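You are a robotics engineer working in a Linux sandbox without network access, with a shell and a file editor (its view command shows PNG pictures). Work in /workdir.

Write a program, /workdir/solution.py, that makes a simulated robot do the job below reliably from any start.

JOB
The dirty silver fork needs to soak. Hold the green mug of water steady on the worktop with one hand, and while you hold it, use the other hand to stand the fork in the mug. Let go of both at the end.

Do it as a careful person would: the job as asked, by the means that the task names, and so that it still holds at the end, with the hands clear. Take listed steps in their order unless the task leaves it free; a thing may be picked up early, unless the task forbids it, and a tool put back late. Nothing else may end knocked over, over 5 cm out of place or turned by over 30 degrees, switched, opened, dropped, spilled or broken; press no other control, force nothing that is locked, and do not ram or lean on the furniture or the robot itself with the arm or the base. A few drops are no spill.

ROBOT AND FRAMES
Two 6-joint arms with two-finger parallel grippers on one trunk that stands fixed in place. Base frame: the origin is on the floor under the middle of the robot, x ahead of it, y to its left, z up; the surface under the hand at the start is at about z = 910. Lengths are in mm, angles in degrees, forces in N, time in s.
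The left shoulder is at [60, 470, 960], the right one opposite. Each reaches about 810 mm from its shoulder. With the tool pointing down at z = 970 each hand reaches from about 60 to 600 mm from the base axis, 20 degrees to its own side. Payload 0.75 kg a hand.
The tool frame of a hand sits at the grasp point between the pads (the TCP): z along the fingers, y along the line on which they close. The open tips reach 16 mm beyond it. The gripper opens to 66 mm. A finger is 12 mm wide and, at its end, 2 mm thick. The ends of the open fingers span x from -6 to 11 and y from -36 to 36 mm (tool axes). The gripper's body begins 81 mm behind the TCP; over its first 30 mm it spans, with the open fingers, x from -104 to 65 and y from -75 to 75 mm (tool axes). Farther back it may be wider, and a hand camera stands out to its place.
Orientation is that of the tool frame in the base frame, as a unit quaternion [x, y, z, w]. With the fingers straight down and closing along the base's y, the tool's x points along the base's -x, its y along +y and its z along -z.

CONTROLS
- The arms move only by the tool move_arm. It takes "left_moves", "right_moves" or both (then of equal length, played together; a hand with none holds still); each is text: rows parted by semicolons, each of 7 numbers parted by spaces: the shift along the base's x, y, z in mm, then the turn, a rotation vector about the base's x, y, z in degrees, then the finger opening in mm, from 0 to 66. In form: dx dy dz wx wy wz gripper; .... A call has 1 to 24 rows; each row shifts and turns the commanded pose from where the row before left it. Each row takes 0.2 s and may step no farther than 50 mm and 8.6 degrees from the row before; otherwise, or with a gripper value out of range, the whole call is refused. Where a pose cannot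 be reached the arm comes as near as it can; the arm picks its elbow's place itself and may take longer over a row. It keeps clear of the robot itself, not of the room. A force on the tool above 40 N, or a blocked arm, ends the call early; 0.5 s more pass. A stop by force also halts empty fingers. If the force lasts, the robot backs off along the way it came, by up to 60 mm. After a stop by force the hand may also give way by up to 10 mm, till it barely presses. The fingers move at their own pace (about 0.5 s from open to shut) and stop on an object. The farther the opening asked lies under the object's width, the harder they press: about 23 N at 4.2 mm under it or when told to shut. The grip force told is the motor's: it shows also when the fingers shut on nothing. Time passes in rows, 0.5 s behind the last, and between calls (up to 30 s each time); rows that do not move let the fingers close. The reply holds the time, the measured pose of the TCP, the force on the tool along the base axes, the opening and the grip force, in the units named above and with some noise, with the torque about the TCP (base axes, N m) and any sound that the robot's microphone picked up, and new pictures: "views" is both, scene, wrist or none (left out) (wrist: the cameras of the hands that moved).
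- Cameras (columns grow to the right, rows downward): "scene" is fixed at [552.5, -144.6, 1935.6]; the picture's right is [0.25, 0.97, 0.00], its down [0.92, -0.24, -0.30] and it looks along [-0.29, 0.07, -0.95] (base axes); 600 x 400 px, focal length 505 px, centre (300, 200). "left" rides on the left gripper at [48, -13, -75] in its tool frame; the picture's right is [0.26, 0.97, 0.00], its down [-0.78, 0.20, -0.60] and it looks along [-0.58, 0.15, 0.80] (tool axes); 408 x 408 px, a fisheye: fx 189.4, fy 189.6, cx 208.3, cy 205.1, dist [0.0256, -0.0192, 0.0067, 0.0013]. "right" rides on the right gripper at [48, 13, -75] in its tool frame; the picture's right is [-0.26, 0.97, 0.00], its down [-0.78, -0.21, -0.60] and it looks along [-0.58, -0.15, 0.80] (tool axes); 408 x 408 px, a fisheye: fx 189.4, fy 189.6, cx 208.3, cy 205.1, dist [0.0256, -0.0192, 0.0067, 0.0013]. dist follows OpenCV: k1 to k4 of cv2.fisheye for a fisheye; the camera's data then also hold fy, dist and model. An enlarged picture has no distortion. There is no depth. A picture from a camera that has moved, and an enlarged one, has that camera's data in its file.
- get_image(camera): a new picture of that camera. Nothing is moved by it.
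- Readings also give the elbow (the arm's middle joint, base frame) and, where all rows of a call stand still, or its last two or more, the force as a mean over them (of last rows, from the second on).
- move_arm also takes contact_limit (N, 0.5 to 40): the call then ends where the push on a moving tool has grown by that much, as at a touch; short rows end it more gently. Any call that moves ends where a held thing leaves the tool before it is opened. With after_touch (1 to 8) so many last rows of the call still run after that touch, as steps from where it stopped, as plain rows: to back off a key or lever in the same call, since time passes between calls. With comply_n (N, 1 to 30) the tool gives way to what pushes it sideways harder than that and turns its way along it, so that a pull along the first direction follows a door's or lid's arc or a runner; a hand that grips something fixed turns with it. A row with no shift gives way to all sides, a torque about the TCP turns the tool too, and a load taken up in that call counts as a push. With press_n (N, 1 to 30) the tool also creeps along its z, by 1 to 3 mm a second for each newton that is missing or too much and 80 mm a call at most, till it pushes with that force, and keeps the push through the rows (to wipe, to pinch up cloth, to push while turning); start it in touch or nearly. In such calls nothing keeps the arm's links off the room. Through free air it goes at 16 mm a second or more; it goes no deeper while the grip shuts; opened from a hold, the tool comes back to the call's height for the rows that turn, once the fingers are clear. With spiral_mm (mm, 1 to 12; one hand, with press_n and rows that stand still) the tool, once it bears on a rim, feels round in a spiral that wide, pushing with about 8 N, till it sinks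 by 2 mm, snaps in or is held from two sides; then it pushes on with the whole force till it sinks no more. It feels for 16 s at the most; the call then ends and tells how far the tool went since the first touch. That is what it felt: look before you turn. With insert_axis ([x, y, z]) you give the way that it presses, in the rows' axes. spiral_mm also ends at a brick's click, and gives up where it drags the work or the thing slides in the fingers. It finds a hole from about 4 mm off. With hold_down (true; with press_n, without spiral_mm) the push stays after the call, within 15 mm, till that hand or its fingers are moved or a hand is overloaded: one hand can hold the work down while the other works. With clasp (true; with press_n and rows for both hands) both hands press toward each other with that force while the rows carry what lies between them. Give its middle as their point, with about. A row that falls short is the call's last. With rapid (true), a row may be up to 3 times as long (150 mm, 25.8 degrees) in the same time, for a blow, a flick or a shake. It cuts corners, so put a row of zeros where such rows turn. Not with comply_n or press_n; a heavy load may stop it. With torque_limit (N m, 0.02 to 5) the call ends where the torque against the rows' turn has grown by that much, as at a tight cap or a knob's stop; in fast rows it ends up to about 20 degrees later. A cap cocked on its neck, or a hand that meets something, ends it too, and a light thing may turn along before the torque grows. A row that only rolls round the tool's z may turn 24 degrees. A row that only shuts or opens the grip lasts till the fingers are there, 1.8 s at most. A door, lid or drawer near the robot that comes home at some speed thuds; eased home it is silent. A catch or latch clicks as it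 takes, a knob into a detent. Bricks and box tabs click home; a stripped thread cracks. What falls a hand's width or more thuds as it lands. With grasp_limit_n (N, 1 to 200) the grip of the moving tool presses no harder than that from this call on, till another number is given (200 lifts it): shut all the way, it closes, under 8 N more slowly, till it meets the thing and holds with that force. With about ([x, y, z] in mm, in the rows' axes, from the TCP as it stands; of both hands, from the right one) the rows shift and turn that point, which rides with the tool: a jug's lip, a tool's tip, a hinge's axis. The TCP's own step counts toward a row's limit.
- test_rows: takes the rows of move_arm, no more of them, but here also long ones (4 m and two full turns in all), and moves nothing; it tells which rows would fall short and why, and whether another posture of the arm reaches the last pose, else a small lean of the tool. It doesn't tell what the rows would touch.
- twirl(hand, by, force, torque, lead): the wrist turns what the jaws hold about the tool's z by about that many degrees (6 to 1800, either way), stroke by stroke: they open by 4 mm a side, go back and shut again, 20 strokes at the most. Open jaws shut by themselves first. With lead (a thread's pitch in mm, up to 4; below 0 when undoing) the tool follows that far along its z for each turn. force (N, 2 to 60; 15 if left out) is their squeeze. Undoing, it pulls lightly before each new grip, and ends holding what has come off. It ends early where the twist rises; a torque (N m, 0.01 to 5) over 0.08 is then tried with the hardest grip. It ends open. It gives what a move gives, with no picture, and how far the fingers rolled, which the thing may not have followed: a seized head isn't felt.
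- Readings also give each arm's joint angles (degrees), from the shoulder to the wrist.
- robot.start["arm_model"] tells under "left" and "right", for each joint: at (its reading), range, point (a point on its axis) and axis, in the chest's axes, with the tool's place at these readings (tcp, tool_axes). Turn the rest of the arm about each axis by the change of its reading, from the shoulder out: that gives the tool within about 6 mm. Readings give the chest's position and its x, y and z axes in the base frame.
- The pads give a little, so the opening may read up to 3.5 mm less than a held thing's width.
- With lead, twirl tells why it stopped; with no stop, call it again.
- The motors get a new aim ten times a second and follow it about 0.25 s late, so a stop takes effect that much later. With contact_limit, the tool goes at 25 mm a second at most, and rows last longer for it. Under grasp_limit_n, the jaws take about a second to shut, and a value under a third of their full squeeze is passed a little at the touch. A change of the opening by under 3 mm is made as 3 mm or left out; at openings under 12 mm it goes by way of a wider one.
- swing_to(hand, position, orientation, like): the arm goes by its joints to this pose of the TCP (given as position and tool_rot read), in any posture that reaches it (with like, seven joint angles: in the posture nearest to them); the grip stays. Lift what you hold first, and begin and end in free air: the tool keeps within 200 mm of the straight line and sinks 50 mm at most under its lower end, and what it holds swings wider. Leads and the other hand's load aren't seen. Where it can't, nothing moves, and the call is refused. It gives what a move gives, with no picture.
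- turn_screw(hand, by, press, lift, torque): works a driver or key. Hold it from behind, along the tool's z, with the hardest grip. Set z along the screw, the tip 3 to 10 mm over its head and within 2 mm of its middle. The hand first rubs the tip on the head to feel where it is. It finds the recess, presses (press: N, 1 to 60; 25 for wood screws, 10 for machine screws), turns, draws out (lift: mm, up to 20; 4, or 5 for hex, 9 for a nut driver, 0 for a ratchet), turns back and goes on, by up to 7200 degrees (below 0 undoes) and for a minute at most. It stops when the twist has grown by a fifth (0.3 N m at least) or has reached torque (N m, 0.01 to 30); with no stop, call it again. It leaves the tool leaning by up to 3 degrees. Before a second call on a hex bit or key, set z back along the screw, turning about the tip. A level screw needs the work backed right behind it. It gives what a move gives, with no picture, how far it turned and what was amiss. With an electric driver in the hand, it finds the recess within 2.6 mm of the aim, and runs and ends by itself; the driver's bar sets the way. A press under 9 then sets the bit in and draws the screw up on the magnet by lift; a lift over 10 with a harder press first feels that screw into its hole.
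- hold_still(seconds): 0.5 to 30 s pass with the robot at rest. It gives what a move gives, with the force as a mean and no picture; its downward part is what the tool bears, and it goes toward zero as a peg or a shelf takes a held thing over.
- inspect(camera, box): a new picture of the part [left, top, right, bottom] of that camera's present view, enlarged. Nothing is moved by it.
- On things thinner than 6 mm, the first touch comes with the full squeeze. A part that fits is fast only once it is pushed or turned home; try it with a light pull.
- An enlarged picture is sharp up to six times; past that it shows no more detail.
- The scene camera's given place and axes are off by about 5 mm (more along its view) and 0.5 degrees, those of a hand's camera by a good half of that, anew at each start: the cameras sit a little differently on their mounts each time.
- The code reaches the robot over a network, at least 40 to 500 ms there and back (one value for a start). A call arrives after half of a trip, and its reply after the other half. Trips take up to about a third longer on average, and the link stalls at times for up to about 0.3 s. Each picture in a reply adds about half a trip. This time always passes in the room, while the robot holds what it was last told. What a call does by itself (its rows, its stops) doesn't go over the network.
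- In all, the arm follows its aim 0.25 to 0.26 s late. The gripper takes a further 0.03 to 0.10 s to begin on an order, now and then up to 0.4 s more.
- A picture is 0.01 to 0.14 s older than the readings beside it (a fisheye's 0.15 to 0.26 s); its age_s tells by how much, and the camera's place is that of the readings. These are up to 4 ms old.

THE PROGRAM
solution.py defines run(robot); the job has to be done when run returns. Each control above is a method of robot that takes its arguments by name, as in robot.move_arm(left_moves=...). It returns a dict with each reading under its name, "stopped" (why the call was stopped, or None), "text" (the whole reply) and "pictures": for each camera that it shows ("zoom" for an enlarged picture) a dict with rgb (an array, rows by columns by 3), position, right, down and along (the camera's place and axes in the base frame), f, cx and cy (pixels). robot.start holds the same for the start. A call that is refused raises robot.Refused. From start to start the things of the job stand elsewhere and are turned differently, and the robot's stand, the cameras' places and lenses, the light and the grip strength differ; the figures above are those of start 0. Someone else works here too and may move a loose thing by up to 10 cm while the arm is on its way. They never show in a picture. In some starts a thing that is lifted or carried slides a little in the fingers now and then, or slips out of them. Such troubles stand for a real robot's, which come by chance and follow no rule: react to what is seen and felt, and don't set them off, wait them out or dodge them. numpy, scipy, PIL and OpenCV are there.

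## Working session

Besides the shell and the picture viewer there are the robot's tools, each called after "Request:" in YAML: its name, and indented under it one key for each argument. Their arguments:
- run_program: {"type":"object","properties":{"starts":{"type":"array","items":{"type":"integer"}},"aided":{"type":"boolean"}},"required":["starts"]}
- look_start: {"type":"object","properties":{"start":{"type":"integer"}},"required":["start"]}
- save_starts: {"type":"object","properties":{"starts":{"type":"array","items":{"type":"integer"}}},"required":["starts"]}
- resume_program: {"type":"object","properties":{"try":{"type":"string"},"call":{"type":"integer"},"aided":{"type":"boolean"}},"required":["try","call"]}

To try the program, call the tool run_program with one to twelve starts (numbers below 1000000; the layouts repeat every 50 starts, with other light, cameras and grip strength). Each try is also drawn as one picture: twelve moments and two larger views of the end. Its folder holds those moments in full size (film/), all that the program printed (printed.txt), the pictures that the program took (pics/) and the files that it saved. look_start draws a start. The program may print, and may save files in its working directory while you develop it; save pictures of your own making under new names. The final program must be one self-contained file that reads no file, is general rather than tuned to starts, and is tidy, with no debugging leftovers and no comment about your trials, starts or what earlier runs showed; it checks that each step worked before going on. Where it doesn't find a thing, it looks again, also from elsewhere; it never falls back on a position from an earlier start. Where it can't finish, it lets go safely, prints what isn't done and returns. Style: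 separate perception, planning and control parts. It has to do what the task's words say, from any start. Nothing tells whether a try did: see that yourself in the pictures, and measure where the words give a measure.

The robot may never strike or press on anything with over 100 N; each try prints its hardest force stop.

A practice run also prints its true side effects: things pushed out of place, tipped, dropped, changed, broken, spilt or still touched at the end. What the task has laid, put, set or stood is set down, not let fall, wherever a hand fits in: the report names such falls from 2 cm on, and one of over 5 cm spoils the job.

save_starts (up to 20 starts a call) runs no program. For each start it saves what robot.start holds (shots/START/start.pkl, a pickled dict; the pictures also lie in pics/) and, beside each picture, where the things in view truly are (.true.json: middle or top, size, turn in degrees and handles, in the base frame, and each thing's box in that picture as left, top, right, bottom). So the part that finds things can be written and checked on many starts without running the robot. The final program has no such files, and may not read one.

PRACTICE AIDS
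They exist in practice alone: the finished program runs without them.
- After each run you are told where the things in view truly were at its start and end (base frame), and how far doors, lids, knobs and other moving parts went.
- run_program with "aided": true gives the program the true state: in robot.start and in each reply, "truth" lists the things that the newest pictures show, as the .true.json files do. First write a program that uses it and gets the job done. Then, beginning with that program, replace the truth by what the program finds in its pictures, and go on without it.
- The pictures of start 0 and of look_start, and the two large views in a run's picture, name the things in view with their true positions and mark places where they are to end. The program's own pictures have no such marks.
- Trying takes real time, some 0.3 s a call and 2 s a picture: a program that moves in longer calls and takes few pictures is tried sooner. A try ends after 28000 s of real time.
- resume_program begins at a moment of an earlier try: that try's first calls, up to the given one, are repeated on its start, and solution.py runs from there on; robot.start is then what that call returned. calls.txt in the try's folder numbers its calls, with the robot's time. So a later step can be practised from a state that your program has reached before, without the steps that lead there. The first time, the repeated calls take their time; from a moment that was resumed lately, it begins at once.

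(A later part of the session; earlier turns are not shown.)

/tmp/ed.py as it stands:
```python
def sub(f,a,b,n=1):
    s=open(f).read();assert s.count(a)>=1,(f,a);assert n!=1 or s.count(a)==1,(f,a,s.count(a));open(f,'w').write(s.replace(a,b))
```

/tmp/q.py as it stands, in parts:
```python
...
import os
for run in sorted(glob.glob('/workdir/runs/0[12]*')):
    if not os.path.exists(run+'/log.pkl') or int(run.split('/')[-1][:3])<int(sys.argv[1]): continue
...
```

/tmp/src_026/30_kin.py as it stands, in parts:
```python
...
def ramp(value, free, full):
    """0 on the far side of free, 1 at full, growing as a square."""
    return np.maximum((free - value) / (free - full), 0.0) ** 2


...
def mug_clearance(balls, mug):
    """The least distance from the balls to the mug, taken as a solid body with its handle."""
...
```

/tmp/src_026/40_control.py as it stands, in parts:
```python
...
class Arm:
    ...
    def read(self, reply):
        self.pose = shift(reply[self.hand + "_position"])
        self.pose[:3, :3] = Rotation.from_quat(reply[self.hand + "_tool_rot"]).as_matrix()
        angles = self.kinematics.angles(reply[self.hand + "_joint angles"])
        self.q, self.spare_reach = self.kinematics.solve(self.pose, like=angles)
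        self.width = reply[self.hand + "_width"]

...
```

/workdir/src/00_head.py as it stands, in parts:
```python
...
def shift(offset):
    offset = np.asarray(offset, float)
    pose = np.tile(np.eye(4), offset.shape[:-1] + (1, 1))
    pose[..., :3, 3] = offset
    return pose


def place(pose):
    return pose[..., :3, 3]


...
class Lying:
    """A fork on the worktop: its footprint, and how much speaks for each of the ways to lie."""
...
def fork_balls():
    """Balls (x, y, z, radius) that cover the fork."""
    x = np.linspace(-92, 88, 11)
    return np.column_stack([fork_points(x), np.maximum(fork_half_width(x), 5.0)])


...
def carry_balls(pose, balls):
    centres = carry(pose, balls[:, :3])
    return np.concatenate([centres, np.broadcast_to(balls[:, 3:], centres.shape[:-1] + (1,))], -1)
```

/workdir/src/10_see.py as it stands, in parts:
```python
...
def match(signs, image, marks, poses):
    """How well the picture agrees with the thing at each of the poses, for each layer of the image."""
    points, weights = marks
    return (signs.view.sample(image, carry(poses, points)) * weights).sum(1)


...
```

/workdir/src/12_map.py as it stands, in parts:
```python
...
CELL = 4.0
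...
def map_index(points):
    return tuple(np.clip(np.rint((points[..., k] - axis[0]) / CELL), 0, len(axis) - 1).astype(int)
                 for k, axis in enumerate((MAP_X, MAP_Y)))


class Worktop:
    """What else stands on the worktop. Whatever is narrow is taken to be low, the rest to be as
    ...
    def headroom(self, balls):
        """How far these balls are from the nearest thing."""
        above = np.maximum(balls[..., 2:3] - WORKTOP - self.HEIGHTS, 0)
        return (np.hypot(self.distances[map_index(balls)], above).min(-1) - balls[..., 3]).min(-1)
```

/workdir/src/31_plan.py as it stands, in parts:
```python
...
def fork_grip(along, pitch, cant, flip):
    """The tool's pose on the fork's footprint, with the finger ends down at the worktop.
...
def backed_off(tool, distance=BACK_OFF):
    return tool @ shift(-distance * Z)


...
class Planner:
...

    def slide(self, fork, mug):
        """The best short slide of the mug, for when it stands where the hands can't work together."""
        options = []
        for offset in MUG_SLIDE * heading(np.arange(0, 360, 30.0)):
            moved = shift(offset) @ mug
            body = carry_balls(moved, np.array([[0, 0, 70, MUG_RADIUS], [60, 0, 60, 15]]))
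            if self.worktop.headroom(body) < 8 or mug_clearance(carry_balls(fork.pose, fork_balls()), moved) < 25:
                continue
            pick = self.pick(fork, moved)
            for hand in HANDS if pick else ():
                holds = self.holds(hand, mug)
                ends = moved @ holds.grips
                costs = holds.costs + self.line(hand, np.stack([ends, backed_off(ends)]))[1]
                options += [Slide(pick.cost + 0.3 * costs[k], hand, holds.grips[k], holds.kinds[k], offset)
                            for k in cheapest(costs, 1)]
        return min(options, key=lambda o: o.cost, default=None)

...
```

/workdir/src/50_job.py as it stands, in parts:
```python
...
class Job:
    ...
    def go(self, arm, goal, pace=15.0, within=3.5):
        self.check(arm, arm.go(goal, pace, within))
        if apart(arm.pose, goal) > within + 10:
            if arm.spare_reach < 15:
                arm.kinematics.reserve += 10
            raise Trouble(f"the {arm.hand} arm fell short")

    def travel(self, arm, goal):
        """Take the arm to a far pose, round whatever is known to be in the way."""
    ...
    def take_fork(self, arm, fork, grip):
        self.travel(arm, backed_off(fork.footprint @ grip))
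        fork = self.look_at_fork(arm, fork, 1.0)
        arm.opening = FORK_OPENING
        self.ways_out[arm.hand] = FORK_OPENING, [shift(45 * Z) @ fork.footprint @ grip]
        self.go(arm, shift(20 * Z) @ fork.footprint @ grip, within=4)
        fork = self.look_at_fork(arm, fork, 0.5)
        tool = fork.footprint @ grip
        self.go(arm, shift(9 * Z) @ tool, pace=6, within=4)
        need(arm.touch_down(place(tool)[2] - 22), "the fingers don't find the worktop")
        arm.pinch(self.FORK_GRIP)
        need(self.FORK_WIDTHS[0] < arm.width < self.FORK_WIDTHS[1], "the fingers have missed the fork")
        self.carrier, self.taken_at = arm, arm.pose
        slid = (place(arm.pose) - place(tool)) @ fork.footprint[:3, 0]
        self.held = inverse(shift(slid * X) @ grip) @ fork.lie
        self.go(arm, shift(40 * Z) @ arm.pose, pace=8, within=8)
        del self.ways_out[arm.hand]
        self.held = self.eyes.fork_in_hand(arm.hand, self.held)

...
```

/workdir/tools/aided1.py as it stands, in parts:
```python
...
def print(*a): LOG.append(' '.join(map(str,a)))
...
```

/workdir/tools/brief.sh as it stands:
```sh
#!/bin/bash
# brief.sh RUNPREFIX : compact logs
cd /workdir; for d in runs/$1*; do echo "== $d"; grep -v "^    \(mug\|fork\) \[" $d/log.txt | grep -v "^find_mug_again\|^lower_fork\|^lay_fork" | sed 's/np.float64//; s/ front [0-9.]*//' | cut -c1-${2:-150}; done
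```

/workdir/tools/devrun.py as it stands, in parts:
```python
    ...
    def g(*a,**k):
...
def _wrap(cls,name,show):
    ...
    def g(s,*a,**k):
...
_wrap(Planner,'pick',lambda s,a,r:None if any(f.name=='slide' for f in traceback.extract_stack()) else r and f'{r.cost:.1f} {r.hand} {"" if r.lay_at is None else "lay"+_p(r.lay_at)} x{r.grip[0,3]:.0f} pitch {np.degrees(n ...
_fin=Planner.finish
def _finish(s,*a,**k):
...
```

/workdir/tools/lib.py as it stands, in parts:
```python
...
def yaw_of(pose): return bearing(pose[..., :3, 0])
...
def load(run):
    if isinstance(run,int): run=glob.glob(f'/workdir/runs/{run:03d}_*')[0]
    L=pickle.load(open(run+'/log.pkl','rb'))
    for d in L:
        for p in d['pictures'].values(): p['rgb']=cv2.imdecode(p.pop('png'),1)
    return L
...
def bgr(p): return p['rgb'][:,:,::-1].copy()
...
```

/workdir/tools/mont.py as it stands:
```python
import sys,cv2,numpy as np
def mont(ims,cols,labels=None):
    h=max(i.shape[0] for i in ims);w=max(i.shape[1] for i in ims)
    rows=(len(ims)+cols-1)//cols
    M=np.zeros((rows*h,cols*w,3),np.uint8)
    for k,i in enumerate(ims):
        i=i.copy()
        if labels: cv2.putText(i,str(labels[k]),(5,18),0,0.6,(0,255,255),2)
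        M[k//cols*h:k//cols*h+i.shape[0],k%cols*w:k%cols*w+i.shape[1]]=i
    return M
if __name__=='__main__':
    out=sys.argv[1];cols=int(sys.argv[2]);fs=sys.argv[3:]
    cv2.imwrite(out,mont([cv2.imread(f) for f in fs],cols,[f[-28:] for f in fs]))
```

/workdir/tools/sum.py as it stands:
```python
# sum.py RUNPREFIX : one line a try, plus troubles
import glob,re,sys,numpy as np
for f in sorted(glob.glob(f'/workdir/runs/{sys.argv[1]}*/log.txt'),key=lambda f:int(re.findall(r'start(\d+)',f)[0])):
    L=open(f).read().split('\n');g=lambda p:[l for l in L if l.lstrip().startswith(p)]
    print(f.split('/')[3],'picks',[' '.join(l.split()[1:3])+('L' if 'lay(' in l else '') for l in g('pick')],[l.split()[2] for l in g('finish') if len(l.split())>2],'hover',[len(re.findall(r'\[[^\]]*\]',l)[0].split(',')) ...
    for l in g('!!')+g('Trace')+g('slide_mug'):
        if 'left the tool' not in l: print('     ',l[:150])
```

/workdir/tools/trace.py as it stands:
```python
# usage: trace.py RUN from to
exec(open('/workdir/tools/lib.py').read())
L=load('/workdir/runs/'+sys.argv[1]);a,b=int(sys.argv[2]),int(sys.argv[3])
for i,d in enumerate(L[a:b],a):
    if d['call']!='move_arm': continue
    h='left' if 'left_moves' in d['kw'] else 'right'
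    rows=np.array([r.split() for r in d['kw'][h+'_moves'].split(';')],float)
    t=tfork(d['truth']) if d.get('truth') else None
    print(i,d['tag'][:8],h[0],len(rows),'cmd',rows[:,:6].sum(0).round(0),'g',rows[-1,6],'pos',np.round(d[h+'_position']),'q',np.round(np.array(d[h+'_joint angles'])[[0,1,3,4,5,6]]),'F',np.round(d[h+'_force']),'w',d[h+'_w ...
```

```bash
cd /workdir; python tools/sum.py 030; python /tmp/q.py 30
```

```text
030_start61 picks ['0.1 right'] ['H'] hover [3] ['[-32.   7.  -6.]'] stand [['[0.42]', '[0.83]']] calls 82 real 173 clock 116.5
030_start62 picks ['2.9 leftL', '2.7 right'] ['H'] hover [3] ['[-4. -2. 18.]'] stand [['[0.41]', '[-0.0]']] calls 94 real 206 clock 128.8
      !! take_fork the fork isn't where it was | F 338 -61 921 y174 t0 z910 M 280 216 y-31
030_start64 picks ['1.8 rightL', '2.5 rightL', '0.0 left'] ['H'] hover [3] ['[2. 3. 9.]'] stand [['[0.44]', '[0.14]']] calls 134 real 283 clock 211.0
      !! take_fork the fork isn't where it was | F 475 -100 921 y-62 t0 z910 M 483 39 y-89
030_start66 picks ['1.4 right', '1.4 right'] ['H'] hover [3] ['[-16.  -4.  10.]'] stand [['[0.27]', '[0.78]']] calls 95 real 197 clock 127.1
      !! take_fork the fork isn't where it was | F 507 -219 921 y-8 t0 z910 M 497 32 y59
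030_start67 picks ['2.8 rightL', '1.1 left'] ['H'] hover [3] ['[-11.  -9.  -5.]'] stand [['[0.32]', '[0.7]']] calls 118 real 217 clock 171.3
030_start68 picks ['3.3 rightL', '3.3 rightL', '0.9 left', '0.4 left', '1.0 left'] ['H'] hover [3] ['[ 14. -13.  -2.]'] stand [['[0.38]', '[-0.0]']] calls 197 real 395 clock 314.9
      !! take_fork the fork isn't where it was | F 574 -164 921 y63 t0 z910 M 477 116 y-92
      !! take_fork the fork slipped out of the fingers | F 466 -61 921 y-18 t0 z910 M 477 116 y-92
      !! take_fork the fork slipped out of the fingers | F 457 -60 921 y-19 t0 z910 M 477 116 y-92
030_start70 picks ['0.1 right'] ['H'] hover [3] ['[-7.  3.  1.]'] stand [['[0.46]', '[0.82]']] calls 78 real 171 clock 112.6
030_start71 picks ['1.4 right'] ['H'] hover [3] ['[-12.   6.   8.]'] stand [['[0.45]', '[0.09]']] calls 79 real 172 clock 115.6
030_start72 picks ['2.8 rightL', '3.6 rightL', '0.8 right', '0.8 right'] ['H'] hover [3] ['[ -1. -13.  -3.]'] stand [['[0.4]', '[0.75]']] calls 153 real 287 clock 208.3
      !! take_fork the fork isn't where it was | F 521 -18 921 y-152 t0 z910 M 317 51 y1
      !! take_fork the fork slipped out of the fingers | F 469 -217 921 y121 t0 z910 M 317 51 y1
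030_start74 picks ['2.4 right'] ['T'] hover [3] ['[  7. -12.   8.]'] stand [['[0.37]', '[0.74]']] calls 86 real 191 clock 120.8
030_start76 picks ['1.2 right'] ['H'] hover [3] ['[-17.   1.   5.]'] stand [['[0.47]', '[0.59]']] calls 79 real 158 clock 110.2
030_start77 picks ['1.8 right', '2.3 rightL', '2.1 rightL', '0.4 right'] ['H'] hover [3] ['[-3.  1. -7.]'] stand [['[0.42]', '[0.73]']] calls 176 real 347 clock 247.8
      !! take_fork the fork isn't where it was | F 473 -227 921 y129 t0 z910 M 541 8 y-173
```

```bash
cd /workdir
python /tmp/q.py 30 | grep "start62\|start67"; sed -n 6,12p runs/030_start68/log.txt | cut -c1-150; tools/brief.sh 030_start77 140 | head -14
python - <<'E'
import pickle
L=pickle.load(open('/workdir/runs/030_start77/log.pkl','rb'))
last=None
for i,d in enumerate(L):
    for t in d.get('truth') or []:
        if t['name']=='dirty dinner plate':
            k=(t['centre'],t['yaw'])
            if k!=last: print(i,d['tag'],k,t['size'])
            last=k;seen=i
E
```

```text
survey fork(581 -160 910 y62) lie0 mug(487 122 910 y-94) front 344.0 | F 574 -164 921 y63 t0 z910 M 477 116 y-92
pick 3.3 right lay(470 -60 910 y-19) x-7 pitch 60 cant 0 cam 1
    fork [15] [-2, -1, -15, 2, -1, -1] 0.55 0.07 0.0  
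!! take_fork the fork isn't where it was | F 574 -164 921 y63 t0 z910 M 477 116 y-92
    mug [21] [15, 39, 0, 0, 0, -94] 0.59 0.99  
    fork [23] [0, 0, 0, 0, 0, -1] 0.67 0.46 0.0  
    mug [18] [0, 0, 0, 0, 0, 1] 0.34 0.97  
== runs/030_start77
survey fork(380 -187 910 y128) lie0 mug(541 13 910 y-173) | F 382 -190 921 y129 t0 z910 M 541 8 y-173
pick 1.8 right  x-46 pitch 90 cant 0 cam 1
!! take_fork the fork isn't where it was | F 473 -227 921 y129 t0 z910 M 541 8 y-173
survey fork(471 -222 910 y128) lie0 mug(541 13 910 y-173) | F 473 -227 921 y129 t0 z910 M 541 8 y-173
pick 2.3 right lay(410 -210 910 y100) x6 pitch 120 cant 0 cam -1
    touch True moved [ 3.  3. -6.  0. -1.  0.] above limit 23 w 34.2
    held_fork [47] [-5, -1, -8, 1, -9, -2] 0.69 0.55  
take_fork w 5.8 | F 478 -221 962 y128 t6 z942 M 541 8 y-173
    touch True moved [ -0.   1. -20.   0.  -0.  -0.] above limit 26 w 5.8
survey fork(409 -206 910 y100) lie0 mug(541 13 910 y-173) | F 411 -209 921 y101 t0 z910 M 541 8 y-173
pick 2.1 right lay(380 -210 910 y59) x-22 pitch 105 cant 0 cam 1
    touch True moved [ 2.  2. -6.  1. -2.  0.] above limit 24 w 33.9
    held_fork [84] [4, 3, -3, 2, 4, 0] 0.72 0.4  
2 survey ([625.0, -355.0, 922.0], -90.0) [250.0, 246.0, 25.0]
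45 take_fork ([625.0, -356.0, 924.0], -90.0) [250.0, 246.0, 25.0]
46 take_fork ([627.0, -354.0, 928.0], -92.0) [250.0, 246.0, 25.0]
49 lay_fork ([624.0, -357.0, 922.0], -88.0) [250.0, 246.0, 25.0]
```

```bash
cd /workdir; sed -i "s#runs/0\[12\]\*#runs/0*#" /tmp/q.py; python /tmp/q.py 30 | cut -c1-140 | grep "start62\|start67\|start74"; cat > /tmp/s.py <<'E'
import glob,re,ast,numpy as np
ok=[];bad=[]
for f in sorted(glob.glob('/workdir/runs/0*/log.txt')):
    if int(f.split('/')[3][:3])<18: continue
    L=open(f).read().split('\n');state=0
    for i,l in enumerate(L):
        if l.startswith('pick'): state=1
        elif l.startswith('    fork [') and state:
            v=l.split(']')[-1].split();o,d=float(v[0]),float(v[1])
            (bad if L[i+1].startswith("!! take_fork the fork isn't") else ok).append((o,d))
        else: state=0
ok=np.array(ok);print(len(ok),'ok: outline min',np.sort(ok[:,0])[:8],'low dirt',ok[ok[:,1]<0.16].tolist())
print('rejected',sorted(bad,reverse=True))
E
python /tmp/s.py; python tools/trace.py 030_start62 58 72 | cut -c1-150
```

```text
030_start62 l w 15.2 grip [-0.  0. -0.] creep [-0.  0.  0.] 24 s  | held [-5. -7.  1.] y3 t0 z910 end [-5. -6.  0.] y3
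030_start67 r w 12.8 grip [-1.  1.  0.] creep [-0.  0.  0.] 25 s  | held [-1.  1.  1.] y-4 t0 z910 end [-2. -0.  0.] y-4
030_start74 l w 13.5 grip [2. 1. 1.] creep [-0.  0.  1.] 32 s  | held [-2. -0.  1.] y2 t0 z910 end [-2. -1.  0.] y1
261 ok: outline min [0.43 0.48 0.48 0.49 0.5  0.51 0.51 0.51] low dirt [[0.53, 0.14], [0.53, 0.03], [0.53, 0.14], [0.61, 0.05], [0.57, 0.13], [0.55, 0.01], [0.56, 0.0], [0.56, 0.01], [0.51, 0.08], [0.55, 0.1], [0.61, 0.12], [0.6, 0.13], [0.55, 0.1], [0.43, 0.08], [0.53, 0.15], [0.56, 0.15], [0.55, 0.09], [0.53, 0.15], [0.51, -0.0], [0.57, 0.05], [0.7, 0.08], [0.5, 0.11], [0.52, 0.14], [0.6, 0.02], [0.54, 0.13], [0.55, 0.1], [0.56, 0.15]]
rejected [(0.67, 0.33), (0.66, 0.42), (0.65, 0.33), (0.64, 0.02), (0.63, 0.02), (0.63, 0.02), (0.63, 0.0), (0.62, 0.43), (0.62, 0.31), (0.62, 0.01), (0.61, 0.27), (0.61, 0.02), (0.6, 0.36), (0.6, 0.21), (0.59, 0.37), (0.58, 0.31), (0.56, 0.62), (0.55, 0.51), (0.55, 0.07), (0.55, 0.02), (0.54, 0.0), (0.51, 0.09), (0.5, 0.11), (0.49, 0.06), (0.48, 0.43), (0.47, 0.09), (0.43, 0.06), (0.43, 0.05), (0.43, 0.05), (0.41, 0.06), (0.26, 0.01), (0.25, 0.0), (0.19, 0.01), (0.19, -0.0)]
58 approach l 4 cmd [  9.  -7. -59.   5.   7.   0.] g 66.0 pos [ 362.  186. 1054.] q [ 38.  18.  69.  12. 104.  13.] F [ 2. -2.  6.] w 66.0  
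64 hold_mug l 6 cmd [-26.  -1.  -6.  -2.  -1.   2.] g 44.0 pos [ 338.  186. 1034.] q [39. 14. 78. 13. 98. 14.] F [ 18. -12.   6.] w 44.0  
67 hold_mug l 8 cmd [ -8.  -2. -29.   0.  -4.  -0.] g 44.0 pos [ 328.  183. 1006.] q [41. 11. 87. 11. 89. 14.] F [ 16. -13.   4.] w 44.0  
68 hold_mug l 2 cmd [ 0. -0. -7.  1.  1.  0.] g 44.0 pos [ 328.  184. 1004.] q [41. 11. 87. 11. 89. 14.] F [10. -9.  5.] w 44.0  
69 hold_mug l 6 cmd [0. 0. 0. 0. 0. 0.] g 0.0 pos [ 328.  184. 1004.] q [41. 11. 87. 11. 89. 14.] F [ 1.  0. -1.] w 15.2  
```

```bash
cd /workdir; cat > /tmp/u.py <<'E'
exec(open('/workdir/tools/lib.py').read())
L=load('/workdir/runs/030_start77')
S=[(i,d) for i,d in enumerate(L) if 'survey' in d]
i,d=S[1];mug,fork=d['survey'];H=d['heights']
im=cv2.resize(cv2.applyColorMap(np.uint8(H*1.9),cv2.COLORMAP_BONE),None,fx=3,fy=3,interpolation=cv2.INTER_NEAREST)
for b in carry_balls(fork,fork_balls()):
    r,c=map_index(b);cv2.circle(im,(int(c*3+1),int(r*3+1)),3,(0,255,255),-1)
z=[bgr(p) for dd in L[i-12:i+12] for c,p in dd['pictures'].items() if c=='zoom']
print([H[map_index(b)] for b in carry_balls(fork,fork_balls())],len(z))
cv2.imwrite('/workdir/view/v.png',np.hstack([im[120:520,150:650]]+[cv2.resize(a,(a.shape[1]*400//a.shape[0],400)) for a in z[1:3]]))
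E
python /tmp/u.py
```

```text
[np.uint8(0), np.uint8(0), np.uint8(0), np.uint8(0), np.uint8(0), np.uint8(0), np.uint8(0), np.uint8(0), np.uint8(0), np.uint8(0), np.uint8(0)] 4
```

View /workdir/view/v.png

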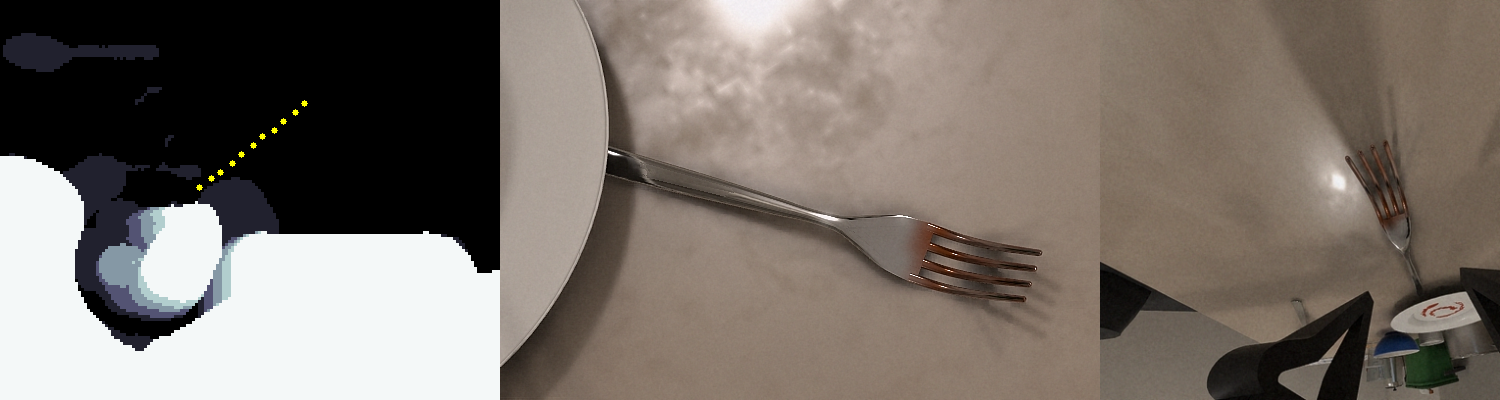

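```bash
cd /workdir; cp -r src /tmp/src_030; python - <<'E'
exec(open('/tmp/ed.py').read())
sub('src/31_plan.py','''    def slide(self, fork, mug):''','''    def draw_out(self, hand, fork, grip, mug):
        """The shift along the fork that draws it from under a rim before it is lifted; None if no rim is near."""
        lengths = np.array([0.0, -22, 22, -44, 44])
        shifts = shift(lengths[:, None] * fork.footprint[:3, 0])
        balls = carry_balls(shifts @ fork.pose, fork_balls())
        effort = np.minimum(self.picks(hand, shifts @ fork.footprint @ grip, mug), 99)
        cost = (2 * ramp(self.worktop.headroom(balls + [0, 0, 55, 0]), 45, 0) + np.abs(lengths) / 200
                + ramp(mug_clearance(balls, mug), 25, 5) * (lengths != 0) + 0.5 * np.maximum(effort - effort[0], 0))
        return shifts[cost.argmin()] if cost.argmin() else None

    def slide(self, fork, mug):''')
sub('src/50_job.py','''        self.travel(arm, backed_off(fork.footprint @ grip))
''','''        draw = self.planner.draw_out(arm.hand, fork, grip, self.mug)
        self.travel(arm, backed_off(fork.footprint @ grip))
''')
sub('src/50_job.py','''        self.go(arm, shift(40 * Z) @ arm.pose, pace=8, within=8)
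''','''        if draw is not None:
            self.taken_at = draw @ self.taken_at
            self.go(arm, shift(5 * Z) @ self.taken_at, pace=8, within=8)
        self.go(arm, shift(40 * Z) @ self.taken_at, pace=8, within=8)
''')
sub('tools/devrun.py',"_fin=Planner.finish","_wrap(Planner,'draw_out',lambda s,a,r:None if r is None else place(r).round(0))\n_fin=Planner.finish")
sub('tools/sum.py',"+g('slide_mug')","+g('slide_mug')+g('draw_out')")
E
tools/build.sh tools/dev.py tools/devrun.py; cat > /tmp/w.py <<'E'
exec(open('/workdir/tools/lib.py').read())
import re
n=0
for run in sorted(glob.glob('/workdir/runs/02[89]*')+glob.glob('/workdir/runs/030*')):
    L=pickle.load(open(run+'/log.pkl','rb'));P=Planner(L[0]);T=open(run+'/log.txt').read().split('\n')
    picks=[T[i+1] for i,l in enumerate(T) if l.startswith('survey')]
    for d,l in zip([d for d in L if 'survey' in d],picks):
        m=re.match(r'pick \S+ (\w+) .*x(-?\d+) pitch (\d+) cant (-?\d+) cam (-?\d)',l)
        if not m: continue
        W=Worktop.__new__(Worktop);W.distances=np.dstack([ndimage.distance_transform_edt(d['heights']<h,CELL) for h in W.HEIGHTS]);P.worktop=W
        mug,fork=d['survey'];x,p,c,cam=map(float,m.groups()[1:]);g=fork_grip(x+13*np.cos(np.radians(p)),p,-c,0 if cam>0 else 180)
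        r=P.draw_out(m.group(1),Lying(fork),g,mug);n+=1
        if r is not None: print(run[14:],place(fork).round(),round(yaw_of(fork)),'draw',place(r).round(),'headroom',W.headroom(carry_balls(fork,fork_balls())+[0,0,55,0]).round())
print(n)
E
python /tmp/w.py; sed -n 20,27p runs/030_start77/calls.txt | cut -c1-90
```

```text
028_start60 [ 501. -211.  910.] 161 draw [-41.  15.   0.] headroom 6.0
028_start81 [ 567. -158.  910.] 66 draw [ -9. -20.  -0.] headroom 29.0
030_start66 [ 493. -222.  910.] -8 draw [-44.   6.  -0.] headroom 7.0
030_start72 [533.   1. 910.] -153 draw [-20. -10.   0.] headroom 31.0
030_start77 [ 471. -223.  910.] 128 draw [-14.  17.   0.] headroom 15.0
73
20 36.2 s inspect
21 45.8 s move_arm
22 45.9 s inspect
23 49.2 s move_arm
24 49.4 s inspect
25 52.6 s move_arm
26 54.8 s move_arm
27 57.0 s move_arm
```

Request:
run_program:
  starts: [77,60,66,72,78,79,80,82,83,84,85,86]
  aided: true

```text
start 77: the program ran to its end; ended at 159 s after 83 calls; force stops 0; side effects: none; picture: runs/031_start77/film.png
truly, at the start (base frame, mm): dirty mug middle [523.0, 6.0, 957.0], turned -173.0 degrees; dirty fork middle [382.0, -190.0, 921.0], turned 129.0 degrees; mug coffee top [541.0, 8.0, 917.0], turned -173.0 degrees; dishwasher program dial middle [240.0, 179.0, 777.0], turned to 0.0 degrees (shut 0.0, open 240.0); dirty mug middle [540.0, 362.0, 963.0], turned -90.0 degrees; round trivet middle [538.0, 376.0, 913.0], turned -90.0 degrees
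truly, at the end (base frame, mm): dirty mug middle [522.0, 5.0, 957.0], turned -172.0 degrees; dirty fork middle [524.0, -16.0, 996.0], turned 57.0 degrees; mug coffee top [540.0, 8.0, 917.0], turned -172.0 degrees; dirty spoon middle [350.0, -448.0, 919.0], turned -90.0 degrees; dirty mug middle [540.0, 362.0, 963.0], turned -90.0 degrees; round trivet middle [538.0, 376.0, 913.0], turned -90.0 degrees; cereal bowl middle [585.0, -575.0, 944.0], turned -90.0 degrees; carrot end middle [573.0, -559.0, 924.0], turned -90.0 degrees; carrot end middle [571.0, -590.0, 924.0], turned -90.0 degrees; cucumber end middle [601.0, -575.0, 924.0], turned -90.0 degrees; dirty dinner plate middle [625.0, -355.0, 922.0], turned -90.0 degrees
truly, parts that move: dishwasher program dial turns from 0 (shut) to 240 (open) degrees: 0 at the start, 0 to 0 on the way, 0 at the end; second drawer slides from 0 (shut) to 475 (open) mm: 0 at the start, 0 to 0 on the way, 0 at the end; wall cupboard light button slides from 0 (shut) to 2 (open) mm: -0 at the start, -0 to -0 on the way, -0 at the end; disposer button slides from 0 (shut) to 6 (open) mm: -0 at the start, -0 to -0 on the way, -0 at the end
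Done: the fork stands in the mug, and both hands are clear.

start 60: the program ran to its end; ended at 210 s after 98 calls; force stops 0; side effects: none; picture: runs/031_start60/film.png
truly, at the start (base frame, mm): dirty mug middle [509.0, 131.0, 957.0], turned -111.0 degrees; dirty fork middle [489.0, -225.0, 921.0], turned 165.0 degrees; mug coffee top [515.0, 148.0, 917.0], turned -111.0 degrees; sink stopper middle [285.0, 571.0, 918.0], turned -105.0 degrees; dirty spoon middle [405.0, -400.0, 919.0], turned -90.0 degrees; dishwasher program dial middle [240.0, 129.0, 777.0], turned to 0.0 degrees (shut 0.0, open 240.0)
truly, at the end (base frame, mm): dirty mug middle [506.0, 132.0, 957.0], turned -114.0 degrees; dirty fork middle [526.0, 124.0, 997.0], turned 115.0 degrees; mug coffee top [514.0, 148.0, 917.0], turned -114.0 degrees; dirty spoon middle [405.0, -400.0, 919.0], turned -90.0 degrees; sink stopper middle [285.0, 571.0, 918.0], turned -105.0 degrees; dirty mug middle [540.0, 312.0, 963.0], turned -90.0 degrees; round trivet middle [538.0, 326.0, 913.0], turned -90.0 degrees; carrot end middle [573.0, -609.0, 924.0], turned -90.0 degrees; cereal bowl middle [585.0, -625.0, 944.0], turned -90.0 degrees; dirty dinner plate middle [625.0, -405.0, 922.0], turned -90.0 degrees
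truly, parts that move: dishwasher program dial turns from 0 (shut) to 240 (open) degrees: 0 at the start, 0 to 0 on the way, 0 at the end; second drawer slides from 0 (shut) to 475 (open) mm: 0 at the start, 0 to 0 on the way, 0 at the end; disposer button slides from 0 (shut) to 6 (open) mm: -0 at the start, -0 to -0 on the way, -0 at the end; wall cupboard light button slides from 0 (shut) to 2 (open) mm: -0 at the start, -0 to -0 on the way, -0 at the end
Done: the fork stands in the mug, and both hands are clear.

start 66: the program ran to its end; ended at 114 s after 59 calls; force stops 0; side effects: none; picture: runs/031_start66/film.png
truly, at the start (base frame, mm): dirty mug middle [507.0, 49.0, 957.0], turned 59.0 degrees; dirty fork middle [467.0, -188.0, 921.0], turned -9.0 degrees; mug coffee top [498.0, 34.0, 917.0], turned 59.0 degrees; dishwasher program dial middle [290.0, 79.0, 777.0], turned to 0.0 degrees (shut 0.0, open 240.0); dirty mug middle [590.0, 262.0, 963.0], turned -90.0 degrees; round trivet middle [588.0, 276.0, 913.0], turned -90.0 degrees
truly, at the end (base frame, mm): dirty mug middle [509.0, 49.0, 957.0], turned 58.0 degrees; dirty fork middle [496.0, 6.0, 996.0], turned 87.0 degrees; mug coffee top [499.0, 34.0, 917.0], turned 58.0 degrees; sink stopper middle [335.0, 521.0, 918.0], turned -105.0 degrees; dirty spoon middle [400.0, -479.0, 919.0], turned -90.0 degrees; dirty mug middle [590.0, 262.0, 963.0], turned -90.0 degrees
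truly, parts that move: dishwasher program dial turns from 0 (shut) to 240 (open) degrees: 0 at the start, 0 to 0 on the way, 0 at the end; top drawer slides from 0 (shut) to 475 (open) mm: 0 at the start, 0 to 0 on the way, 0 at the end; disposer button slides from 0 (shut) to 6 (open) mm: -0 at the start, -0 to -0 on the way, -0 at the end
Done: the fork stands in the mug, and both hands are clear.

start 72: the program ran to its end; ended at 230 s after 118 calls; force stops 0; side effects: none; picture: runs/031_start72/film.png
truly, at the start (base frame, mm): dirty mug middle [336.0, 52.0, 957.0], turned 1.0 degrees; dirty fork middle [492.0, -91.0, 921.0], turned -153.0 degrees; mug coffee top [318.0, 52.0, 917.0], turned 1.0 degrees; dirty spoon middle [313.0, -350.0, 919.0], turned -90.0 degrees; dishwasher program dial middle [290.0, 179.0, 777.0], turned to 0.0 degrees (shut 0.0, open 240.0)
truly, at the end (base frame, mm): dirty mug middle [335.0, 54.0, 957.0], turned 3.0 degrees; dirty fork middle [310.0, 25.0, 996.0], turned 74.0 degrees; mug coffee top [317.0, 53.0, 917.0], turned 3.0 degrees; dirty spoon middle [313.0, -350.0, 919.0], turned -90.0 degrees; sink stopper middle [335.0, 621.0, 918.0], turned -105.0 degrees; dirty mug middle [590.0, 362.0, 963.0], turned -90.0 degrees; round trivet middle [588.0, 376.0, 913.0], turned -90.0 degrees
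truly, parts that move: dishwasher program dial turns from 0 (shut) to 240 (open) degrees: 0 at the start, 0 to 0 on the way, 0 at the end; top drawer slides from 0 (shut) to 475 (open) mm: 0 at the start, 0 to 0 on the way, 0 at the end; second drawer slides from 0 (shut) to 475 (open) mm: 0 at the start, 0 to 0 on the way, 0 at the end; disposer button slides from 0 (shut) to 6 (open) mm: -0 at the start, -0 to -0 on the way, -0 at the end
Done: the fork stands in the mug, and both hands are clear.

start 78: the program ran to its end; ended at 219 s after 110 calls; force stops 0; side effects: none; picture: runs/031_start78/film.png
truly, at the start (base frame, mm): dirty mug middle [594.0, -45.0, 957.0], turned -89.0 degrees; dirty fork middle [450.0, -212.0, 921.0], turned 66.0 degrees; mug coffee top [594.0, -27.0, 917.0], turned -89.0 degrees; dirty spoon middle [450.0, -450.0, 919.0], turned -90.0 degrees; dishwasher program dial middle [340.0, 179.0, 777.0], turned to 0.0 degrees (shut 0.0, open 240.0); dishwasher power button middle [349.0, 237.0, 771.0], slid to -0.0 (shut 0.0, open 2.0)
truly, at the end (base frame, mm): dirty mug middle [595.0, -45.0, 957.0], turned -90.0 degrees; dirty fork middle [571.0, -11.0, 996.0], turned -32.0 degrees; mug coffee top [595.0, -27.0, 917.0], turned -90.0 degrees; dirty spoon middle [450.0, -450.0, 919.0], turned -90.0 degrees; sink stopper middle [385.0, 621.0, 918.0], turned -105.0 degrees; dirty mug middle [640.0, 362.0, 963.0], turned -90.0 degrees
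truly, parts that move: dishwasher program dial turns from 0 (shut) to 240 (open) degrees: 0 at the start, 0 to 0 on the way, 0 at the end; dishwasher power button slides from 0 (shut) to 2 (open) mm: -0 at the start, -0 to -0 on the way, -0 at the end; dishwasher start button slides from 0 (shut) to 2 (open) mm: -0 at the start, -0 to -0 on the way, -0 at the end; top drawer slides from 0 (shut) to 475 (open) mm: 0 at the start, 0 to 0 on the way, 0 at the end; second drawer slides from 0 (shut) to 475 (open) mm: 0 at the start, 0 to 0 on the way, 0 at the end
Done: the fork stands in the mug, and both hands are clear.

start 79: the program ran to its end; ended at 265 s after 125 calls; force stops 0; side effects: none; picture: runs/031_start79/film.png
truly, at the start (base frame, mm): dirty mug middle [476.0, 69.0, 957.0], turned -97.0 degrees; dirty fork middle [529.0, -152.0, 921.0], turned 81.0 degrees; mug coffee top [478.0, 87.0, 917.0], turned -97.0 degrees; dirty mug middle [540.0, 212.0, 963.0], turned -90.0 degrees; round trivet middle [538.0, 226.0, 913.0], turned -90.0 degrees; dishwasher program dial middle [240.0, 29.0, 777.0], turned to 0.0 degrees (shut 0.0, open 240.0); dirty spoon middle [350.0, -397.0, 919.0], turned -90.0 degrees; sink stopper middle [285.0, 471.0, 918.0], turned -105.0 degrees
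truly, at the end (base frame, mm): dirty mug middle [475.0, 69.0, 957.0], turned -98.0 degrees; dirty fork middle [452.0, 82.0, 998.0], turned 11.0 degrees; mug coffee top [478.0, 87.0, 917.0], turned -98.0 degrees; sink stopper middle [285.0, 471.0, 918.0], turned -105.0 degrees; dirty spoon middle [350.0, -397.0, 919.0], turned -90.0 degrees; dirty mug middle [540.0, 212.0, 963.0], turned -90.0 degrees; round trivet middle [538.0, 226.0, 913.0], turned -90.0 degrees; tap spout middle [716.0, 649.0, 1225.0], turned to 50.0 degrees (shut -50.0, open 50.0)
truly, parts that move: dishwasher program dial turns from 0 (shut) to 240 (open) degrees: 0 at the start, 0 to 0 on the way, 0 at the end; tap spout turns from -50 (shut) to 50 (open) degrees: 50 at the start, 50 to 50 on the way, 50 at the end; disposer button slides from 0 (shut) to 6 (open) mm: -0 at the start, -0 to -0 on the way, -0 at the end
Done: the fork stands in the mug, and both hands are clear.

start 80: the program ran to its end; ended at 165 s after 83 calls; force stops 0; side effects: none; picture: runs/031_start80/film.png
truly, at the start (base frame, mm): dirty mug middle [486.0, 89.0, 957.0], turned 48.0 degrees; dirty fork middle [502.0, -124.0, 921.0], turned -105.0 degrees; mug coffee top [474.0, 76.0, 917.0], turned 48.0 degrees; dirty spoon middle [350.0, -280.0, 919.0], turned -90.0 degrees; dirty mug middle [540.0, 312.0, 963.0], turned -90.0 degrees; round trivet middle [538.0, 326.0, 913.0], turned -90.0 degrees
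truly, at the end (base frame, mm): dirty mug middle [488.0, 89.0, 957.0], turned 44.0 degrees; dirty fork middle [495.0, 60.0, 998.0], turned 138.0 degrees; mug coffee top [475.0, 77.0, 917.0], turned 44.0 degrees; dirty spoon middle [350.0, -280.0, 919.0], turned -90.0 degrees; sink stopper middle [285.0, 571.0, 918.0], turned -105.0 degrees; dirty mug middle [540.0, 312.0, 963.0], turned -90.0 degrees; round trivet middle [538.0, 326.0, 913.0], turned -90.0 degrees; carrot end middle [573.0, -609.0, 924.0], turned -90.0 degrees; cereal bowl middle [585.0, -625.0, 944.0], turned -90.0 degrees; dirty dinner plate middle [625.0, -405.0, 922.0], turned -90.0 degrees
truly, parts that move: top drawer slides from 0 (shut) to 475 (open) mm: 0 at the start, 0 to 0 on the way, 0 at the end; disposer button slides from 0 (shut) to 6 (open) mm: -0 at the start, -0 to -0 on the way, -0 at the end; wall cupboard light button slides from 0 (shut) to 2 (open) mm: -0 at the start, -0 to -0 on the way, -0 at the end
Done: the fork stands in the mug, and both hands are clear.

start 82: the program ran to its end; ended at 227 s after 122 calls; force stops 0; side effects: none; picture: runs/031_start82/film.png
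truly, at the start (base frame, mm): dirty mug middle [443.0, 138.0, 957.0], turned -10.0 degrees; dirty fork middle [367.0, 25.0, 921.0], turned -15.0 degrees; mug coffee top [425.0, 141.0, 917.0], turned -10.0 degrees; dirty spoon middle [400.0, -282.0, 919.0], turned -90.0 degrees; dirty mug middle [590.0, 312.0, 963.0], turned -90.0 degrees; dishwasher program dial middle [290.0, 129.0, 777.0], turned to 0.0 degrees (shut 0.0, open 240.0); round trivet middle [588.0, 326.0, 913.0], turned -90.0 degrees; cereal bowl middle [635.0, -625.0, 944.0], turned -90.0 degrees; top drawer middle [512.0, -512.0, 779.0], slid to 0.0 (shut 0.0, open 475.0); cucumber end middle [651.0, -625.0, 924.0], turned -90.0 degrees
truly, at the end (base frame, mm): dirty mug middle [415.0, 119.0, 957.0], turned -24.0 degrees; dirty fork middle [380.0, 105.0, 996.0], turned 53.0 degrees; mug coffee top [399.0, 126.0, 917.0], turned -24.0 degrees; sink stopper middle [335.0, 571.0, 918.0], turned -105.0 degrees; dirty spoon middle [400.0, -282.0, 919.0], turned -90.0 degrees; dirty mug middle [590.0, 312.0, 963.0], turned -90.0 degrees; round trivet middle [588.0, 326.0, 913.0], turned -90.0 degrees
truly, parts that move: dishwasher program dial turns from 0 (shut) to 240 (open) degrees: 0 at the start, 0 to 0 on the way, 0 at the end; top drawer slides from 0 (shut) to 475 (open) mm: 0 at the start, 0 to 0 on the way, 0 at the end; disposer button slides from 0 (shut) to 6 (open) mm: -0 at the start, -0 to -0 on the way, -0 at the end
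Done: the fork stands in the mug, and both hands are clear.

start 83: the program ran to its end; ended at 134 s after 62 calls; force stops 0; side effects: none; picture: runs/031_start83/film.png
truly, at the start (base frame, mm): dirty mug middle [512.0, 96.0, 957.0], turned 124.0 degrees; dirty fork middle [474.0, -105.0, 921.0], turned -31.0 degrees; mug coffee top [522.0, 81.0, 917.0], turned 124.0 degrees; dishwasher program dial middle [240.0, 229.0, 777.0], turned to 0.0 degrees (shut 0.0, open 240.0); dirty spoon middle [350.0, -389.0, 919.0], turned -90.0 degrees
truly, at the end (base frame, mm): dirty mug middle [512.0, 97.0, 957.0], turned 124.0 degrees; dirty fork middle [508.0, 57.0, 996.0], turned 61.0 degrees; mug coffee top [521.0, 82.0, 917.0], turned 124.0 degrees; dirty spoon middle [350.0, -389.0, 919.0], turned -90.0 degrees; dirty mug middle [540.0, 412.0, 963.0], turned -90.0 degrees; round trivet middle [538.0, 426.0, 913.0], turned -90.0 degrees; sink stopper middle [285.0, 671.0, 918.0], turned -105.0 degrees; cereal bowl middle [585.0, -525.0, 944.0], turned -90.0 degrees; carrot end middle [573.0, -509.0, 924.0], turned -90.0 degrees; carrot end middle [571.0, -540.0, 924.0], turned -90.0 degrees; cucumber end middle [601.0, -525.0, 924.0], turned -90.0 degrees; dirty tumbler middle [540.0, -665.0, 956.0], turned -90.0 degrees
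truly, parts that move: dishwasher program dial turns from 0 (shut) to 240 (open) degrees: 0 at the start, 0 to 0 on the way, 0 at the end; second drawer slides from 0 (shut) to 475 (open) mm: 0 at the start, 0 to 0 on the way, 0 at the end; disposer button slides from 0 (shut) to 6 (open) mm: -0 at the start, -0 to -0 on the way, -0 at the end
Done: the fork stands in the mug, and both hands are clear.

start 84: the program ran to its end; ended at 156 s after 82 calls; force stops 0; side effects: none; picture: runs/031_start84/film.png
truly, at the start (base frame, mm): dirty mug middle [314.0, 86.0, 957.0], turned 63.0 degrees; dirty fork middle [472.0, -68.0, 921.0], turned 164.0 degrees; mug coffee top [306.0, 70.0, 917.0], turned 63.0 degrees; dishwasher program dial middle [240.0, 129.0, 777.0], turned to 0.0 degrees (shut 0.0, open 240.0); dirty mug middle [540.0, 312.0, 963.0], turned -90.0 degrees; dirty spoon middle [296.0, -400.0, 919.0], turned -90.0 degrees; round trivet middle [538.0, 326.0, 913.0], turned -90.0 degrees
truly, at the end (base frame, mm): dirty mug middle [315.0, 86.0, 957.0], turned 61.0 degrees; dirty fork middle [333.0, 72.0, 998.0], turned -173.0 degrees; mug coffee top [306.0, 70.0, 917.0], turned 61.0 degrees; dirty spoon middle [296.0, -400.0, 919.0], turned -90.0 degrees; sink stopper middle [285.0, 571.0, 918.0], turned -105.0 degrees; dirty mug middle [540.0, 312.0, 963.0], turned -90.0 degrees; round trivet middle [538.0, 326.0, 913.0], turned -90.0 degrees; carrot end middle [573.0, -609.0, 924.0], turned -90.0 degrees; cereal bowl middle [585.0, -625.0, 944.0], turned -90.0 degrees; dirty dinner plate middle [625.0, -405.0, 922.0], turned -90.0 degrees
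truly, parts that move: dishwasher program dial turns from 0 (shut) to 240 (open) degrees: 0 at the start, 0 to 0 on the way, 0 at the end; disposer button slides from 0 (shut) to 6 (open) mm: -0 at the start, -0 to -0 on the way, -0 at the end
Done: the fork stands in the mug, and both hands are clear.

start 85: the program ran to its end; ended at 503 s after 262 calls; force stops 0; side effects: none; picture: runs/031_start85/film.png
truly, at the start (base frame, mm): dirty mug middle [489.0, 110.0, 957.0], turned 133.0 degrees; dirty fork middle [508.0, -130.0, 921.0], turned 162.0 degrees; mug coffee top [501.0, 97.0, 917.0], turned 133.0 degrees; sink stopper middle [385.0, 571.0, 918.0], turned -105.0 degrees; dirty spoon middle [450.0, -300.0, 919.0], turned -90.0 degrees; dishwasher program dial middle [340.0, 129.0, 777.0], turned to 0.0 degrees (shut 0.0, open 240.0)
truly, at the end (base frame, mm): dirty mug middle [489.0, 110.0, 957.0], turned 133.0 degrees; dirty fork middle [474.0, 103.0, 999.0], turned -1.0 degrees; mug coffee top [501.0, 97.0, 917.0], turned 133.0 degrees; sink stopper middle [385.0, 571.0, 918.0], turned -105.0 degrees; dirty spoon middle [450.0, -300.0, 919.0], turned -90.0 degrees; dirty mug middle [640.0, 312.0, 963.0], turned -90.0 degrees
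truly, parts that move: dishwasher program dial turns from 0 (shut) to 240 (open) degrees: 0 at the start, 0 to 0 on the way, 0 at the end; dishwasher start button slides from 0 (shut) to 2 (open) mm: -0 at the start, -0 to -0 on the way, -0 at the end; top drawer slides from 0 (shut) to 475 (open) mm: 0 at the start, 0 to 0 on the way, 0 at the end; dishwasher power button slides from 0 (shut) to 2 (open) mm: -0 at the start, -0 to -0 on the way, -0 at the end; disposer button slides from 0 (shut) to 6 (open) mm: -0 at the start, -0 to -0 on the way, -0 at the end
Not done: the fork isn't known to stand in the mug, as the fork isn't to be seen.

start 86: the program ran to its end; ended at 132 s after 64 calls; force stops 0; side effects: none; picture: runs/031_start86/film.png
truly, at the start (base frame, mm): dirty mug middle [427.0, 299.0, 957.0], turned 58.0 degrees; dirty fork middle [579.0, -37.0, 921.0], turned 60.0 degrees; mug coffee top [417.0, 284.0, 917.0], turned 58.0 degrees; dirty spoon middle [400.0, -237.0, 919.0], turned -90.0 degrees; dirty mug middle [590.0, 362.0, 963.0], turned -90.0 degrees; round trivet middle [588.0, 376.0, 913.0], turned -90.0 degrees; dishwasher program dial middle [290.0, 179.0, 777.0], turned to 0.0 degrees (shut 0.0, open 240.0); carrot end middle [623.0, -559.0, 924.0], turned -90.0 degrees; cereal bowl middle [635.0, -575.0, 944.0], turned -90.0 degrees; sink stopper middle [335.0, 621.0, 918.0], turned -105.0 degrees; top drawer middle [512.0, -462.0, 779.0], slid to 0.0 (shut 0.0, open 475.0); cucumber end middle [651.0, -575.0, 924.0], turned -90.0 degrees; dirty tumbler middle [590.0, -715.0, 956.0], turned -90.0 degrees
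truly, at the end (base frame, mm): dirty mug middle [427.0, 299.0, 957.0], turned 57.0 degrees; dirty fork middle [406.0, 257.0, 997.0], turned 71.0 degrees; mug coffee top [417.0, 284.0, 917.0], turned 57.0 degrees; sink stopper middle [335.0, 621.0, 918.0], turned -105.0 degrees; dirty spoon middle [400.0, -237.0, 919.0], turned -90.0 degrees; dirty mug middle [590.0, 362.0, 963.0], turned -90.0 degrees; round trivet middle [588.0, 376.0, 913.0], turned -90.0 degrees
truly, parts that move: dishwasher program dial turns from 0 (shut) to 240 (open) degrees: 0 at the start, 0 to 0 on the way, 0 at the end; top drawer slides from 0 (shut) to 475 (open) mm: 0 at the start, 0 to 0 on the way, 0 at the end; disposer button slides from 0 (shut) to 6 (open) mm: -0 at the start, -0 to -0 on the way, -0 at the end
Done: the fork stands in the mug, and both hands are clear.
```

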